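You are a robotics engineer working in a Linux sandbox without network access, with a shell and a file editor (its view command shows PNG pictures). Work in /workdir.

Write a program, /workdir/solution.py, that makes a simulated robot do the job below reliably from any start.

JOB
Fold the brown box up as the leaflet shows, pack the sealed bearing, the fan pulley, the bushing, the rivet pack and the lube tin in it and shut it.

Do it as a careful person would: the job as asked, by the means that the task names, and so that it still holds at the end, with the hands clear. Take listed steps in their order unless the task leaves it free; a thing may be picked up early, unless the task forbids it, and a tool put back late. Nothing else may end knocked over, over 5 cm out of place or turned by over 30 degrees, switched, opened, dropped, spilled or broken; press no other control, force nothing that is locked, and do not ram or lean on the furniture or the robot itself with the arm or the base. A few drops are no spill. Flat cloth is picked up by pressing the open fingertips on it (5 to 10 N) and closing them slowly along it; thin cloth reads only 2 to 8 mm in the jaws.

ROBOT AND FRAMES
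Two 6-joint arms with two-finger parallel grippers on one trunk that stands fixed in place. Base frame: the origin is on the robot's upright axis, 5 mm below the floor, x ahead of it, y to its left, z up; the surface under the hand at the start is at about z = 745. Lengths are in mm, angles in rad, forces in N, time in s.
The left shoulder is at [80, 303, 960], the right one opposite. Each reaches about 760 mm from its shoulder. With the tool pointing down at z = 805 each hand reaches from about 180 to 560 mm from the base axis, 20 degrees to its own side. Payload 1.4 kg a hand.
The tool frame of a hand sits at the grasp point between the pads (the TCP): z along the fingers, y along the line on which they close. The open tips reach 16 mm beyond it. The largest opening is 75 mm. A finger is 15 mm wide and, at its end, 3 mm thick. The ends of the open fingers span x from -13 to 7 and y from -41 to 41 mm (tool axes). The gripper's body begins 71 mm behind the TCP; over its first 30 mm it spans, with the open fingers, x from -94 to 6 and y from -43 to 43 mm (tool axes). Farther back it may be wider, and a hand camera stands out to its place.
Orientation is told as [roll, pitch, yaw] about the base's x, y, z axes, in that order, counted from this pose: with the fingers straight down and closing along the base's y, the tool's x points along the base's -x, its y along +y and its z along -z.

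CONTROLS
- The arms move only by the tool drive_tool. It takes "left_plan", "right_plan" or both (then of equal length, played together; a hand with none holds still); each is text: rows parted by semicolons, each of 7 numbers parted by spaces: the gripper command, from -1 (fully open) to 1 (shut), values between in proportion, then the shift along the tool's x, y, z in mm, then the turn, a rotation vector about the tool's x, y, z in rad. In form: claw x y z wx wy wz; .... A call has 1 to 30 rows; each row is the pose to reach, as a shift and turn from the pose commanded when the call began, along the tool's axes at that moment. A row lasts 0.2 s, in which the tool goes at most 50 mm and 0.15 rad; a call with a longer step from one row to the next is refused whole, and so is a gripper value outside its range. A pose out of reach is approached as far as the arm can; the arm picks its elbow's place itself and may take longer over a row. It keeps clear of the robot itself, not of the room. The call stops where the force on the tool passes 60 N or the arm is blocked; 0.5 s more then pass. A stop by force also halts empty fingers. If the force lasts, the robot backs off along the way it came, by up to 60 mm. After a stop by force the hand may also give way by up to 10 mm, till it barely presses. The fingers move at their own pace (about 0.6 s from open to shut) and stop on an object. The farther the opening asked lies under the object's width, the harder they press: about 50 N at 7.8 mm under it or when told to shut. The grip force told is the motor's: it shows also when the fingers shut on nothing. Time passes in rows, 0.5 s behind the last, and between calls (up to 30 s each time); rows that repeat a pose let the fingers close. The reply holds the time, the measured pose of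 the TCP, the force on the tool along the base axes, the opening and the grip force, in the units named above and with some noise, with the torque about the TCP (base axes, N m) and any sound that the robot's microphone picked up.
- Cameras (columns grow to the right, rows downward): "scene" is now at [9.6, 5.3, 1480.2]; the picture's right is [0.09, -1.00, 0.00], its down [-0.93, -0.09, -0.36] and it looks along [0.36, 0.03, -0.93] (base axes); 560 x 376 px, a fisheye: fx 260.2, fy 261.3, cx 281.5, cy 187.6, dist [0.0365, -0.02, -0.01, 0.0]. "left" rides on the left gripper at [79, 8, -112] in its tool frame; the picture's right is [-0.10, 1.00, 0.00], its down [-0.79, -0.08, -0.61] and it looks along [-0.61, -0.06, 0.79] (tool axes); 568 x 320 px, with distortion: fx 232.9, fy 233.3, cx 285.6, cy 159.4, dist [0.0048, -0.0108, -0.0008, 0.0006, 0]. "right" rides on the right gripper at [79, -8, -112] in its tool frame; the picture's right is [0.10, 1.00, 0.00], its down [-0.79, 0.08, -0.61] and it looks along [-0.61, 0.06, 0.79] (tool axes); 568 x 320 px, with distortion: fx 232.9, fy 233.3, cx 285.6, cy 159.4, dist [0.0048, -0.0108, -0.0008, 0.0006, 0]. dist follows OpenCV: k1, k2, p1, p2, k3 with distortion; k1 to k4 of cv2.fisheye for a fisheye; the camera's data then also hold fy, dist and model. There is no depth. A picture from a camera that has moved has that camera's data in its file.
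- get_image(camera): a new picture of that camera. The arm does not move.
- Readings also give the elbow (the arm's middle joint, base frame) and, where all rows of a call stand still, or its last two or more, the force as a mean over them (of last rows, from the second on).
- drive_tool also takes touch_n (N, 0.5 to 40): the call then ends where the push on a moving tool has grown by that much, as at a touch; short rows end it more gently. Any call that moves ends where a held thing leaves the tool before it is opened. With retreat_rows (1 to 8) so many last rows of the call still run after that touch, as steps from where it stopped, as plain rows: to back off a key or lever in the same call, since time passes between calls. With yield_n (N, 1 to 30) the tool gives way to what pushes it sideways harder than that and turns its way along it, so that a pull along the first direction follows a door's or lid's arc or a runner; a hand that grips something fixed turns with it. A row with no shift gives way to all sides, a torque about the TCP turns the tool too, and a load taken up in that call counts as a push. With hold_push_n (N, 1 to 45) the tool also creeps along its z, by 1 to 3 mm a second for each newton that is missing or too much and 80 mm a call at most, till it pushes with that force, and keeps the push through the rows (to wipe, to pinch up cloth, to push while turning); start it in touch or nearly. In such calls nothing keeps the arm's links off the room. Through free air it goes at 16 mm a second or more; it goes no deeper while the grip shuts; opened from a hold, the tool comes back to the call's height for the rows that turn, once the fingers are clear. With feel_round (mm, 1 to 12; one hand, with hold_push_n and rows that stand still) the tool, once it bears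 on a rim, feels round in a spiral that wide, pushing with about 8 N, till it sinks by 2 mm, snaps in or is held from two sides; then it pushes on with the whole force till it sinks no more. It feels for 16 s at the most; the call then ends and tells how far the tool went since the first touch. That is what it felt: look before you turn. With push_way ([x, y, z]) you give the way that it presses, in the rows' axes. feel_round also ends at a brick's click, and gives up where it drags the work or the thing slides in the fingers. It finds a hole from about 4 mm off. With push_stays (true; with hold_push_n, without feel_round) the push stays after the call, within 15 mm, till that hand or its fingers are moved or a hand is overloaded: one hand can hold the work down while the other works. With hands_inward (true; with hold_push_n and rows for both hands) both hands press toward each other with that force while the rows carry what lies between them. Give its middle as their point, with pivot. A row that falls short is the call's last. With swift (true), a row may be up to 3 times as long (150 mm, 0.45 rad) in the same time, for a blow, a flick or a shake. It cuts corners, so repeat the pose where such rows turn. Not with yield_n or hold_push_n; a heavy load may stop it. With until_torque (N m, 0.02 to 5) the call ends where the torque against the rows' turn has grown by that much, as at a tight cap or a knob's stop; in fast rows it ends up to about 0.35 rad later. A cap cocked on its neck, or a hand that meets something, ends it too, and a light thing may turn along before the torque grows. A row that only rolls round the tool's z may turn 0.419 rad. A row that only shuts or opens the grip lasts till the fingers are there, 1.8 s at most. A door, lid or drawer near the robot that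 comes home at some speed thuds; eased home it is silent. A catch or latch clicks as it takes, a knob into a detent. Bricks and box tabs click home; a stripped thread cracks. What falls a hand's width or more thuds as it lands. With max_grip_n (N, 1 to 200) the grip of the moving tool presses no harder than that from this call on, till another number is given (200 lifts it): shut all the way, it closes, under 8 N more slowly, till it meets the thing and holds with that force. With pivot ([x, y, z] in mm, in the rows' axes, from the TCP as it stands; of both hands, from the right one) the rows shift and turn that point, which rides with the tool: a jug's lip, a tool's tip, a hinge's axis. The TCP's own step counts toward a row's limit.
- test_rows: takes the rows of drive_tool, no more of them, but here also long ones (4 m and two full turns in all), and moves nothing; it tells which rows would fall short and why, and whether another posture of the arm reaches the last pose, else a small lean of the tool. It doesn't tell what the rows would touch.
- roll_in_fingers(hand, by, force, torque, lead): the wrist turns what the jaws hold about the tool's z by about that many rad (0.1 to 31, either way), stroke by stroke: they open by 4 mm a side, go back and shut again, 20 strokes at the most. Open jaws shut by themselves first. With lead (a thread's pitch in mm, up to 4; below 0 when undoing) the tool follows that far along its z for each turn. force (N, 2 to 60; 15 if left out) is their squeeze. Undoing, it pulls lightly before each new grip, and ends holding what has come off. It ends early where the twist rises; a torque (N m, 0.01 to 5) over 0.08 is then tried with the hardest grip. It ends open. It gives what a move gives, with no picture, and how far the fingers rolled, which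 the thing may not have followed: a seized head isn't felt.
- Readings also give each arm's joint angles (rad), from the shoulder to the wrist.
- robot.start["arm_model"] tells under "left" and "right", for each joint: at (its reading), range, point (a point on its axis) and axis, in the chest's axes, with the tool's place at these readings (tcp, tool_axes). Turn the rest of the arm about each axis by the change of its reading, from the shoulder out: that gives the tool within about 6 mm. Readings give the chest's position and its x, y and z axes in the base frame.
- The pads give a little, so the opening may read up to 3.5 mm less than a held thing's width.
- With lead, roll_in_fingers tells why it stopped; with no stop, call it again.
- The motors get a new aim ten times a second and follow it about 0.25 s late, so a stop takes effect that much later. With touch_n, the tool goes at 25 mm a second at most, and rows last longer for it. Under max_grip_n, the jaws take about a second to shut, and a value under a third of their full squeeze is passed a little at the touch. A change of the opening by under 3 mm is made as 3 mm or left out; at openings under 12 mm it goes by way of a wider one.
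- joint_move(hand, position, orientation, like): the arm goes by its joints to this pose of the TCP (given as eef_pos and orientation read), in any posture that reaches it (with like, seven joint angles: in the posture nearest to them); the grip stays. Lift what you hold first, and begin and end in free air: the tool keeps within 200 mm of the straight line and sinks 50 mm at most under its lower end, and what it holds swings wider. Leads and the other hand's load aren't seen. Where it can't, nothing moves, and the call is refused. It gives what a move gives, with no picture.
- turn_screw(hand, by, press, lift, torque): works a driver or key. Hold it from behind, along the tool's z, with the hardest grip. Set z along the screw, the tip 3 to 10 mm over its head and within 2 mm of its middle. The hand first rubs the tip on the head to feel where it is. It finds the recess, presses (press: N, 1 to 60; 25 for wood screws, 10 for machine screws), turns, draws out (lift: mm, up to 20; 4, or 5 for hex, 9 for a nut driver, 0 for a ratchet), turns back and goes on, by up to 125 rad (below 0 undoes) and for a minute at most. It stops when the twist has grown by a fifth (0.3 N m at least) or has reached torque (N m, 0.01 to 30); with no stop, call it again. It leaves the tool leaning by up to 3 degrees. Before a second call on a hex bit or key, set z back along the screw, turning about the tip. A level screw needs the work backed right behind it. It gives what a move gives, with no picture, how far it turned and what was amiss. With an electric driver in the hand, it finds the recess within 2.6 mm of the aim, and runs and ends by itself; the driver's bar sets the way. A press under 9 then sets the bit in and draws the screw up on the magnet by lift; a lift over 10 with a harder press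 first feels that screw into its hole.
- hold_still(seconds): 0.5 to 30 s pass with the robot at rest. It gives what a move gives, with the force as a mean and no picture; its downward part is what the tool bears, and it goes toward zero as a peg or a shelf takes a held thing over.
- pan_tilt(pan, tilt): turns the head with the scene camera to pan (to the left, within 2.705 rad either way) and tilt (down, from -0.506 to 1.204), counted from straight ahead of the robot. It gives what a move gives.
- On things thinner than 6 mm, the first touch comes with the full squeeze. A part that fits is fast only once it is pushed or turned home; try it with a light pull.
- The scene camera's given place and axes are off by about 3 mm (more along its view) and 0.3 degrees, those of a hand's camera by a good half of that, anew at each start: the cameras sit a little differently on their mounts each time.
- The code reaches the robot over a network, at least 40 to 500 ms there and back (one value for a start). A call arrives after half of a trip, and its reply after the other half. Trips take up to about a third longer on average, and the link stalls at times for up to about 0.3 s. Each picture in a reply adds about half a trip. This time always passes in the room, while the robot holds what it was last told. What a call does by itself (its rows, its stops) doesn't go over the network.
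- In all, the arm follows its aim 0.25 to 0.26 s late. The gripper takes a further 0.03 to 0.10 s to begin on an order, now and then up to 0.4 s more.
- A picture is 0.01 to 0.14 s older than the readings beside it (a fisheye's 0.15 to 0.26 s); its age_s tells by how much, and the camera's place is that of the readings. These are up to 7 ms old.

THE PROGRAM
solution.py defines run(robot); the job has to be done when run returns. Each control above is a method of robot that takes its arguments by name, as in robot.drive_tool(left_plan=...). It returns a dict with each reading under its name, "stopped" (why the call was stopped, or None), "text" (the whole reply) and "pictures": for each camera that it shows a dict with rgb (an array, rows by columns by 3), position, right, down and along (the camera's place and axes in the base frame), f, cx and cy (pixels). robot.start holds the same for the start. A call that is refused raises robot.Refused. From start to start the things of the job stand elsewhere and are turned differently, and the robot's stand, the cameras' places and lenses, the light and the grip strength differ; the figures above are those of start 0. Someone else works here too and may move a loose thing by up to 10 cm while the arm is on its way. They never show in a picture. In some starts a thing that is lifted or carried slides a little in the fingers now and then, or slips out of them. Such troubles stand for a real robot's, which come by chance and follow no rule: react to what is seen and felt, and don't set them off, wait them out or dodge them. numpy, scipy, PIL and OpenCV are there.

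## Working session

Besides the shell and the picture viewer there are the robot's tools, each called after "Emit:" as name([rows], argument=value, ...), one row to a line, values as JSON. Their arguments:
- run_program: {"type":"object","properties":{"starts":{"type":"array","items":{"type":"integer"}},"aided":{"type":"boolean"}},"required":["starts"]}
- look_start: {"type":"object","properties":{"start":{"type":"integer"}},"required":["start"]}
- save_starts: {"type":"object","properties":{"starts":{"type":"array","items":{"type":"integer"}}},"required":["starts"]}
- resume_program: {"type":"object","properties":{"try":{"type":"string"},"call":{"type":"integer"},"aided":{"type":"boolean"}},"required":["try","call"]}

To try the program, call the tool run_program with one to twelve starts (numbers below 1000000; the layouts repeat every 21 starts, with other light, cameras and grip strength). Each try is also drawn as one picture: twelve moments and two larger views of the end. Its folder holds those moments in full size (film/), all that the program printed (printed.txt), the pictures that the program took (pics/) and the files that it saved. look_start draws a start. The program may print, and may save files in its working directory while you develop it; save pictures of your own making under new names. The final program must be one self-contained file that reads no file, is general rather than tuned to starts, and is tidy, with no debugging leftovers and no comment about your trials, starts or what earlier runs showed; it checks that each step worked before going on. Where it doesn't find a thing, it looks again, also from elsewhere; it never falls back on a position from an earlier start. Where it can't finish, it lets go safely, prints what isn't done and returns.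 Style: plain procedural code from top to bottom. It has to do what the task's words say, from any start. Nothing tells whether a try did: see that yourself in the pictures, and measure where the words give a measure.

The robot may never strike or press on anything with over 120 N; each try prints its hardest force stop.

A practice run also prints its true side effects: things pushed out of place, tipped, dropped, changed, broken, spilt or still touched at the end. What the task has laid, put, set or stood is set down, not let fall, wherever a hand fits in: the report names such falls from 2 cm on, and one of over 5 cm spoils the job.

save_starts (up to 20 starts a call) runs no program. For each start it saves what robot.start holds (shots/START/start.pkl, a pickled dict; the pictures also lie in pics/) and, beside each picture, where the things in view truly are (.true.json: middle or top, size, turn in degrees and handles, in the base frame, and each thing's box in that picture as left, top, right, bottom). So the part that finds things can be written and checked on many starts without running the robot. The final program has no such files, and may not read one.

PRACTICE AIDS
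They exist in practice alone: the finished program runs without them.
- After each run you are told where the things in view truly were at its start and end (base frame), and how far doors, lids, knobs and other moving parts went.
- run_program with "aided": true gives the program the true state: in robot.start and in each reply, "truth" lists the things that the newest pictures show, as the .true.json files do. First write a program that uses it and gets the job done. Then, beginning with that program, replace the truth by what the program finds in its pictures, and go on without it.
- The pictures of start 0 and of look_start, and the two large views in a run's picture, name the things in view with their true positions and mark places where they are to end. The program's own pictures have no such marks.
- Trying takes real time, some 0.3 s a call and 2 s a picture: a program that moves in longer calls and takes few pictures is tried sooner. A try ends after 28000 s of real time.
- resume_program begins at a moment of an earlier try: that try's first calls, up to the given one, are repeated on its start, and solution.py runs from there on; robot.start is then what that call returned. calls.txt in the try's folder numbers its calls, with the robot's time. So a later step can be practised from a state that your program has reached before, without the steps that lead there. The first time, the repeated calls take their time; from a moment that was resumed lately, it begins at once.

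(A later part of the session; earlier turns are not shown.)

Emit:
look_start(start=4)

```text
time: 0.0
left_eef_pos: [313.4, 351.0, 954.0]
left_orientation: [-0.009, 0.028, 0.016]
left_contact_force: [0.4, -0.4, -0.1]
left_wrist_torque: [0.03, -0.03, -0.02]
left_finger_gap: 74.9
left_grip_force: 0.0
left_joint angles: [-0.173, 0.143, 0.0, 1.778, 1.248, 1.567, -0.157]
left_elbow: [117.0, 310.0, 1221.0]
right_eef_pos: [196.3, -619.3, 953.2]
right_orientation: [-0.017, -0.012, -0.014]
right_contact_force: [-0.2, 0.5, 0.4]
right_wrist_torque: [-0.02, 0.02, -0.02]
right_finger_gap: 74.9
right_grip_force: 0.0
right_joint angles: [-1.058, 0.349, 0.0, 1.518, 1.253, 1.571, -1.044]
right_elbow: [113.9, -396.0, 1207.9]
chest position: [0.3, -0.0, 960.2]
chest axes: [[1.0, 0.0, 0.0], [0.0, 1.0, 0.0], [0.0, 0.0, 1.0]]
head pan, tilt: [-0.237, 0.819]
pictures: runs/003_start4/pics/000_scene.png, runs/003_start4/pics/000_right.png, runs/003_start4/pics/000_left.png
```

```bash
cd /workdir; cat > geo.py <<'E'
import numpy as np, cv2
from scipy.spatial.transform import Rotation as Rot
R0=np.diag([-1.,1.,-1.])
def rmat(o): return Rot.from_euler('xyz',o).as_matrix()@R0
def rpy(R): return Rot.from_matrix(R@R0).as_euler('xyz')
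def project(cam,P):
    P=np.asarray(P,float); d=P-np.asarray(cam['position'])
    x=d@np.asarray(cam['right']); y=d@np.asarray(cam['down']); z=d@np.asarray(cam['along'])
    k=cam['dist']
    if cam['model']=='fisheye':
        r=np.hypot(x,y); t=np.arctan2(r,z); t2=t*t
        s=t*(1+k[0]*t2+k[1]*t2**2+k[2]*t2**3+k[3]*t2**4)/np.maximum(r,1e-9)
        u,v=x*s,y*s
    else:
        a,b=x/z,y/z; r2=a*a+b*b; s=1+k[0]*r2+k[1]*r2**2+k[4]*r2**3
        u=a*s+2*k[2]*a*b+k[3]*(r2+2*a*a); v=b*s+k[2]*(r2+2*b*b)+2*k[3]*a*b
    return np.stack([cam['cx']+cam['f']*u,cam['cy']+cam['fy']*v],-1)
def ray(cam,uv):
    uv=np.asarray(uv,float); K=np.array([[cam['f'],0,cam['cx']],[0,cam['fy'],cam['cy']],[0,0,1]])
    p=uv.reshape(-1,1,2)
    if cam['model']=='fisheye': n=cv2.fisheye.undistortPoints(p,K,np.asarray(cam['dist'],float))
    else: n=cv2.undistortPoints(p,K,np.asarray(cam['dist'],float))
    n=n.reshape(-1,2)
    d=n[:,:1]*np.asarray(cam['right'])+n[:,1:]*np.asarray(cam['down'])+np.asarray(cam['along'])
    return (d/np.linalg.norm(d,axis=1,keepdims=True)).reshape(uv.shape[:-1]+(3,))
def onplane(cam,uv,z):
    d=ray(cam,uv); p=np.asarray(cam['position'])
    return p+d*((z-p[2])/d[...,2])[...,None]
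E
python3 - <<'E'
import pickle,sys
sys.path.insert(0,'/workdir')
from geo import *
import json
s=pickle.load(open('/workdir/shots/4/start.pkl','rb'))
cam=s['pictures']['scene']
print(onplane(cam,[[243,198],[352,198]],745))
T={}
for c in ('scene','left','right'):
    for t in json.load(open(f'/workdir/shots/4/pics/000_{c}.true.json'))['things']:
        T.setdefault(t['name'],t)
b=T['brown box']; a=np.radians(b['yaw']); Rb=np.array([[np.cos(a),-np.sin(a),0],[np.sin(a),np.cos(a),0],[0,0,1]])
for n,t in T.items():
    if 'pivot' in t:
        f=lambda p:np.round((np.array(p)-b['centre'])@Rb,1)
        print(n,'c',f(t['centre']),'piv',f(t['pivot']),'ax',np.round(np.array(t['axis'])@Rb,2),'h',[f(h) for h in t.get('handles',[])],t['now'],t['shut_open'])
# rectified
xs=np.arange(-200,200,0.4); ys=np.arange(-260,420,0.4)
X,Y=np.meshgrid(xs,ys,indexing='ij')
P=np.stack([X,Y,0*X],-1)@Rb.T+b['centre']
uv=project(cam,P).astype(np.float32)
cv2.imwrite('/workdir/v/rect.png',cv2.remap(cam['rgb'][...,::-1].copy(),uv[...,0],uv[...,1],cv2.INTER_CUBIC))
E
```

```text
[[ 704.51174551  -27.52351553  745.        ]
 [ 603.15502304 -443.17990386  745.        ]]
brown box right front ear c [ 126.  -117.5    0. ] piv [126.4 -88.4   0. ] ax [-1. -0.  0.] h [array([ 121.2, -139.8,    0. ])] -0.0 [90.0, 0.0]
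brown box lid flap c [ -1.5 331.6   0. ] piv [ -1.1 312.4   0. ] ax [1. 0. 0.] h [array([ -1.8, 344.4,   0. ])] 0.0 [90.0, 0.0]
brown box right side c [125.6  -0.3   0. ] piv [101.5   0.3   0. ] ax [ 0. -1.  0.] h [] 0.0 [90.0, 0.0]
brown box left lid wing c [-117.   228.2    0. ] piv [-98.1 225.8   0. ] ax [-0.  1.  0.] h [array([-130.3,  239.2,    0. ])] 0.0 [90.0, 0.0]
brown box lid c [ -1.5 225.9   0. ] piv [ -0.6 139.2   0. ] ax [1. 0. 0.] h [] -0.0 [90.0, 0.0]
```

View /workdir/v/rect.png

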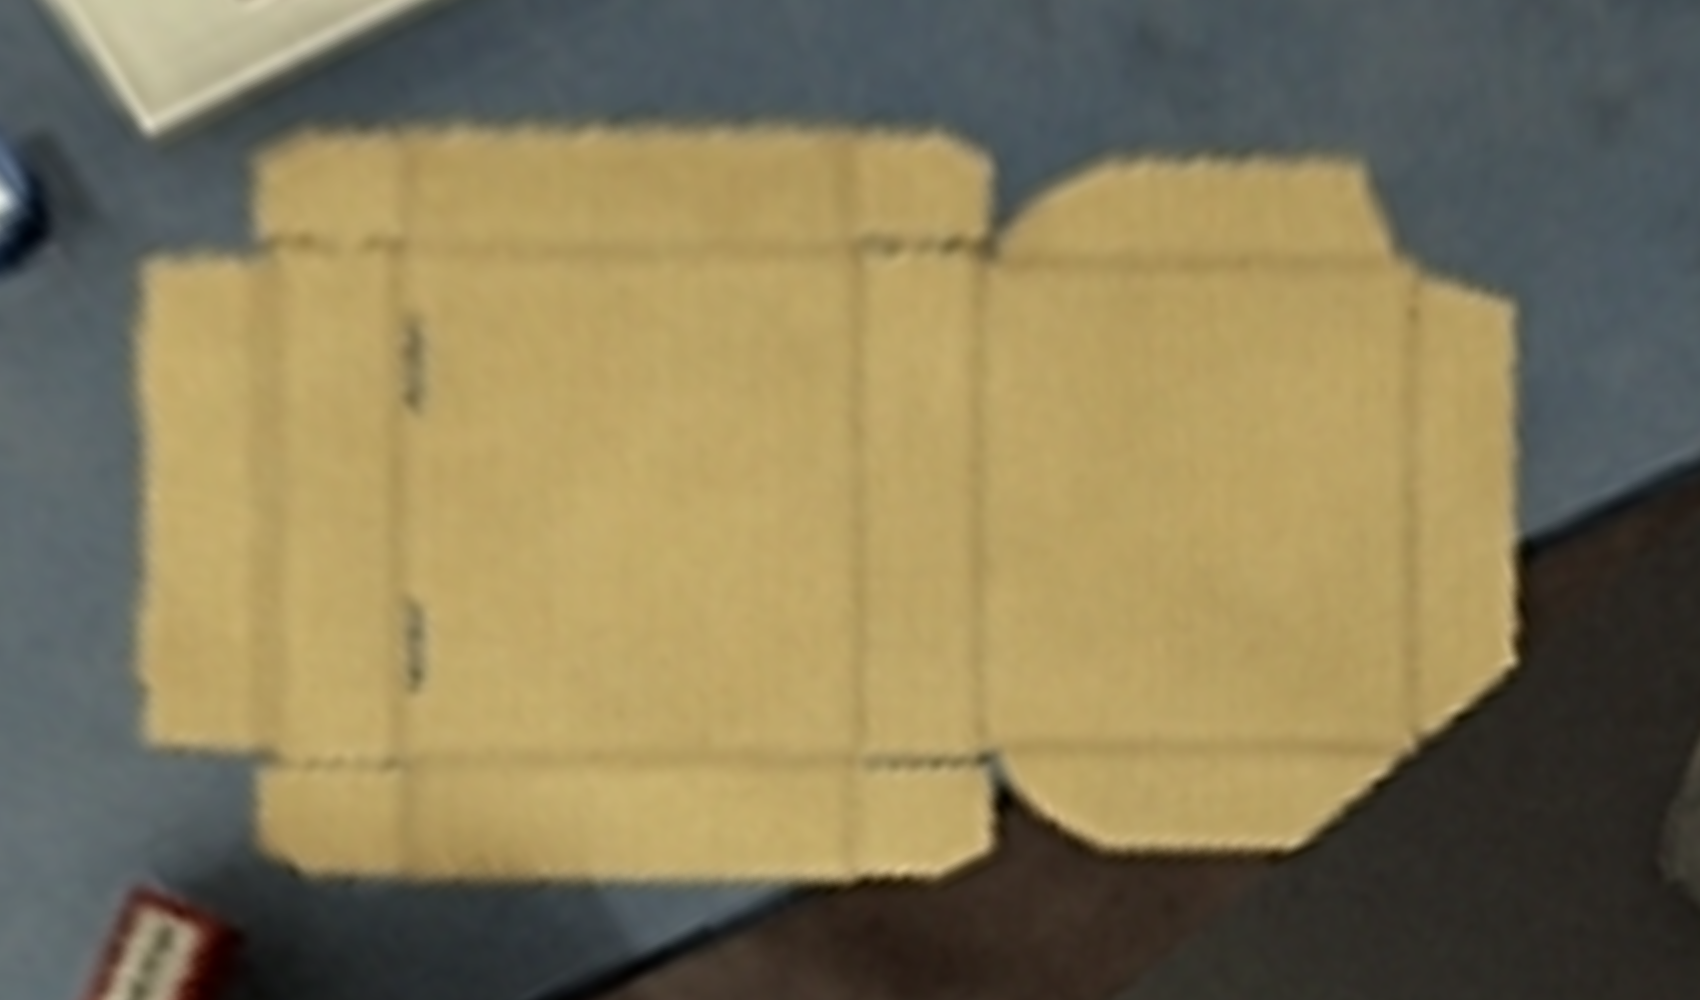

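```bash
cd /workdir; cat > solution.py <<'E'
import numpy as np, cv2, os, sys
from scipy.spatial.transform import Rotation as Rot
R0=np.diag([-1.,1.,-1.])
def rmat(o): return Rot.from_euler('xyz',o).as_matrix()@R0
def rpy(R): return Rot.from_matrix(R@R0).as_euler('xyz')
def run(robot):
    print(os.getcwd(), sys.version, os.listdir('.'))
    print(robot.start.keys())
    print(robot.start.get('truth'))
    print([m for m in dir(robot) if not m.startswith('_')])
    r=robot.pan_tilt(pan=-0.3,tilt=0.75); print(r['text'], r['pictures'].keys())
    r=robot.get_image(camera='scene'); print(r['text'])
    for p,o in [([480,-230,930],[0,-0.45,-0.24]),([560,-250,900],[0,-0.5,-0.24]),([570,-180,900],[0,-0.5,-0.24]),([540,-330,900],[0,-0.5,-0.24])]:
        try:
            r=robot.joint_move(hand='right',position=p,orientation=o); print(r['text'], r['pictures'].keys())
            r=robot.get_image(camera='right')
        except robot.Refused as e: print('refused',e)
    r=robot.drive_tool(right_plan='-1 10 0 0 0 0 0;-1 20 0 0 0 0 0'); print(r['text'], r['pictures'].keys()); print(r.keys())
    r=robot.test_rows(right_plan='-1 -600 0 0 0 0 0'); print(r['text'], r.keys())
E
```

```text
(no output)
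```

Emit:
run_program(starts=[4], aided=true)

```text
start 4: the program ran to its end; ended at 8 s after 12 calls; force stops 0; side effects: none; picture: runs/004_start4/film.png
truly, at the start (base frame, mm): brown box middle [460.0, -89.0, 745.0], turned 140.0 degrees; sealed bearing middle [485.0, -550.0, 752.0], turned -163.0 degrees; brown box inside top [459.0, -90.0, 746.0], turned 140.0 degrees; fan pulley middle [478.0, -659.0, 755.0], turned 87.0 degrees; bushing middle [379.0, -568.0, 752.0], turned 168.0 degrees; rivet pack middle [430.0, 173.0, 754.0], turned -62.0 degrees; lube tin middle [714.0, 34.0, 753.0], turned 6.0 degrees; brown box right front ear middle [439.0, 82.0, 745.0], turned to -0.0 degrees (shut 90.0, open 0.0); brown box lid flap middle [248.0, -344.0, 745.0], turned to 0.0 degrees (shut 90.0, open 0.0); brown box right side middle [364.0, -8.0, 745.0], turned to 0.0 degrees (shut 90.0, open 0.0); brown box left lid wing middle [403.0, -339.0, 745.0], turned to 0.0 degrees (shut 90.0, open 0.0); brown box lid middle [316.0, -263.0, 745.0], turned to -0.0 degrees (shut 90.0, open 0.0)
truly, at the end (base frame, mm): brown box middle [460.0, -89.0, 745.0], turned 140.0 degrees; sealed bearing middle [485.0, -550.0, 752.0], turned -163.0 degrees; brown box inside top [459.0, -90.0, 746.0], turned 140.0 degrees; fan pulley middle [478.0, -659.0, 755.0], turned 87.0 degrees; rivet pack middle [430.0, 173.0, 754.0], turned -62.0 degrees; lube tin middle [714.0, 34.0, 753.0], turned 6.0 degrees; brown box left back ear middle [483.0, -258.0, 745.0], turned to 0.0 degrees (shut 90.0, open 0.0); brown box left lid wing middle [403.0, -339.0, 745.0], turned to 0.0 degrees (shut 90.0, open 0.0); brown box left side middle [557.0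, -169.0, 745.0], turned to 0.0 degrees (shut 90.0, open 0.0); leaflet middle [740.0, -261.0, 876.0], turned -103.0 degrees; brown box back wall middle [386.0, -178.0, 745.0], turned to -0.0 degrees (shut 90.0, open 0.0); brown box lid middle [316.0, -263.0, 745.0], turned to -0.0 degrees (shut 90.0, open 0.0); brown box lid flap middle [248.0, -344.0, 745.0], turned to 0.0 degrees (shut 90.0, open 0.0); brown box left front ear middle [632.0, -79.0, 745.0], turned to -0.0 degrees (shut 90.0, open 0.0); brown box right lid wing middle [225.0, -191.0, 745.0], turned to 0.0 degrees (shut 90.0, open 0.0); brown box right back ear middle [290.0, -97.0, 745.0], turned to 0.0 degrees (shut 90.0, open 0.0)
truly, parts that move: brown box right front ear turns from 90 (shut) to 0 (open) degrees: -0 at the start, -0 to -0 on the way, -0 at the end; brown box lid flap turns from 90 (shut) to 0 (open) degrees: 0 at the start, 0 to 0 on the way, 0 at the end; brown box right side turns from 90 (shut) to 0 (open) degrees: 0 at the start, 0 to 0 on the way, 0 at the end; brown box left lid wing turns from 90 (shut) to 0 (open) degrees: 0 at the start, 0 to 0 on the way, 0 at the end; brown box lid turns from 90 (shut) to 0 (open) degrees: -0 at the start, -0 to -0 on the way, -0 at the end; brown box left back ear turns from 90 (shut) to 0 (open) degrees: 0 at the start, 0 to 0 on the way, 0 at the end; brown box back wall turns from 90 (shut) to 0 (open) degrees: -0 at the start, -0 to -0 on the way, -0 at the end; brown box left side turns from 90 (shut) to 0 (open) degrees: 0 at the start, 0 to 0 on the way, 0 at the end
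2.0, -246.0, 1154.1]
chest position: [0.3, 0.1, 960.2]
chest axes: [[1.0, 0.0, 0.0], [0.0, 1.0, -0.0001], [0.0, 0.0001, 1.0]]
head pan, tilt: [-0.298, 0.752] dict_keys([])
time: 6.6
left_eef_pos: [313.4, 350.7, 954.0]
left_orientation: [-0.009, 0.028, 0.016]
left_contact_force: [0.0, -0.4, -0.2]
left_wrist_torque: [0.01, 0.0, -0.01]
left_finger_gap: 74.9
left_grip_force: 0.0
left_joint angles: [-0.173, 0.145, 0.0, 1.778, 1.248, 1.567, -0.157]
left_elbow: [117.0, 310.0, 1221.0]
right_eef_pos: [532.5, -343.0, 888.9]
right_orientation: [-0.035, -0.452, -0.295]
right_contact_force: [4.2, -1.3, 0.5]
right_wrist_torque: [0.01, 0.06, -0.05]
right_finger_gap: 74.9
right_grip_force: 0.1
right_joint angles: [-0.063, 0.586, 0.0, 1.443, 0.675, 1.705, 0.211]
right_elbow: [226.0, -309.9, 1180.0]
chest position: [0.3, -0.0, 960.2]
chest axes: [[1.0, -0.0001, 0.0], [0.0001, 1.0, 0.0], [0.0, 0.0, 1.0]]
head pan, tilt: [-0.298, 0.752] dict_keys([])
time: 7.8
left_eef_pos: [313.4, 350.8, 954.0]
left_orientation: [-0.009, 0.028, 0.016]
left_contact_force: [1.3, 0.0, 0.1]
left_wrist_torque: [0.05, 0.02, 0.0]
left_finger_gap: 74.9
left_grip_force: 0.0
left_joint angles: [-0.173, 0.145, 0.0, 1.778, 1.248, 1.567, -0.157]
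left_elbow: [117.0, 310.0, 1221.0]
right_eef_pos: [516.6, -331.9, 878.1]
right_orientation: [-0.023, -0.45, -0.257]
right_contact_force: [4.1, 0.4, -0.3]
right_wrist_torque: [-0.03, 0.06, -0.04]
right_finger_gap: 74.9
right_grip_force: 0.0
right_joint angles: [-0.047, 0.531, 0.0, 1.576, 0.597, 1.682, 0.188]
right_elbow: [213.9, -307.1, 1188.0]
right joints allow a turn about the tool's z of: [1.92, -2.269]
chest position: [0.3, -0.0, 960.2]
chest axes: [[1.0, 0.0, 0.0], [0.0, 1.0, 0.0], [0.0, 0.0, 1.0]]
head pan, tilt: [-0.298, 0.752] dict_keys([])
dict_keys(['stopped', 'text', 'time', 'left_eef_pos', 'left_orientation', 'left_contact_force', 'left_wrist_torque', 'left_finger_gap', 'left_grip_force', 'left_joint angles', 'left_elbow', 'right_eef_pos', 'right_orientation', 'right_contact_force', 'right_wrist_torque', 'right_finger_gap', 'right_grip_force', 'right_joint angles', 'right_elbow', "right joints allow a turn about the tool's z of", 'chest position', 'chest axes', 'head pan, tilt', 'truth', 'pictures'])
right hand would fall short: row 1 (row 1: the arm can't take that pose from this posture; short by 483.0 mm and 0.0 rad; no clear posture reaches the last pose from here) dict_keys(['stopped', 'text', 'right hand would fall short', 'truth', 'pictures'])
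```

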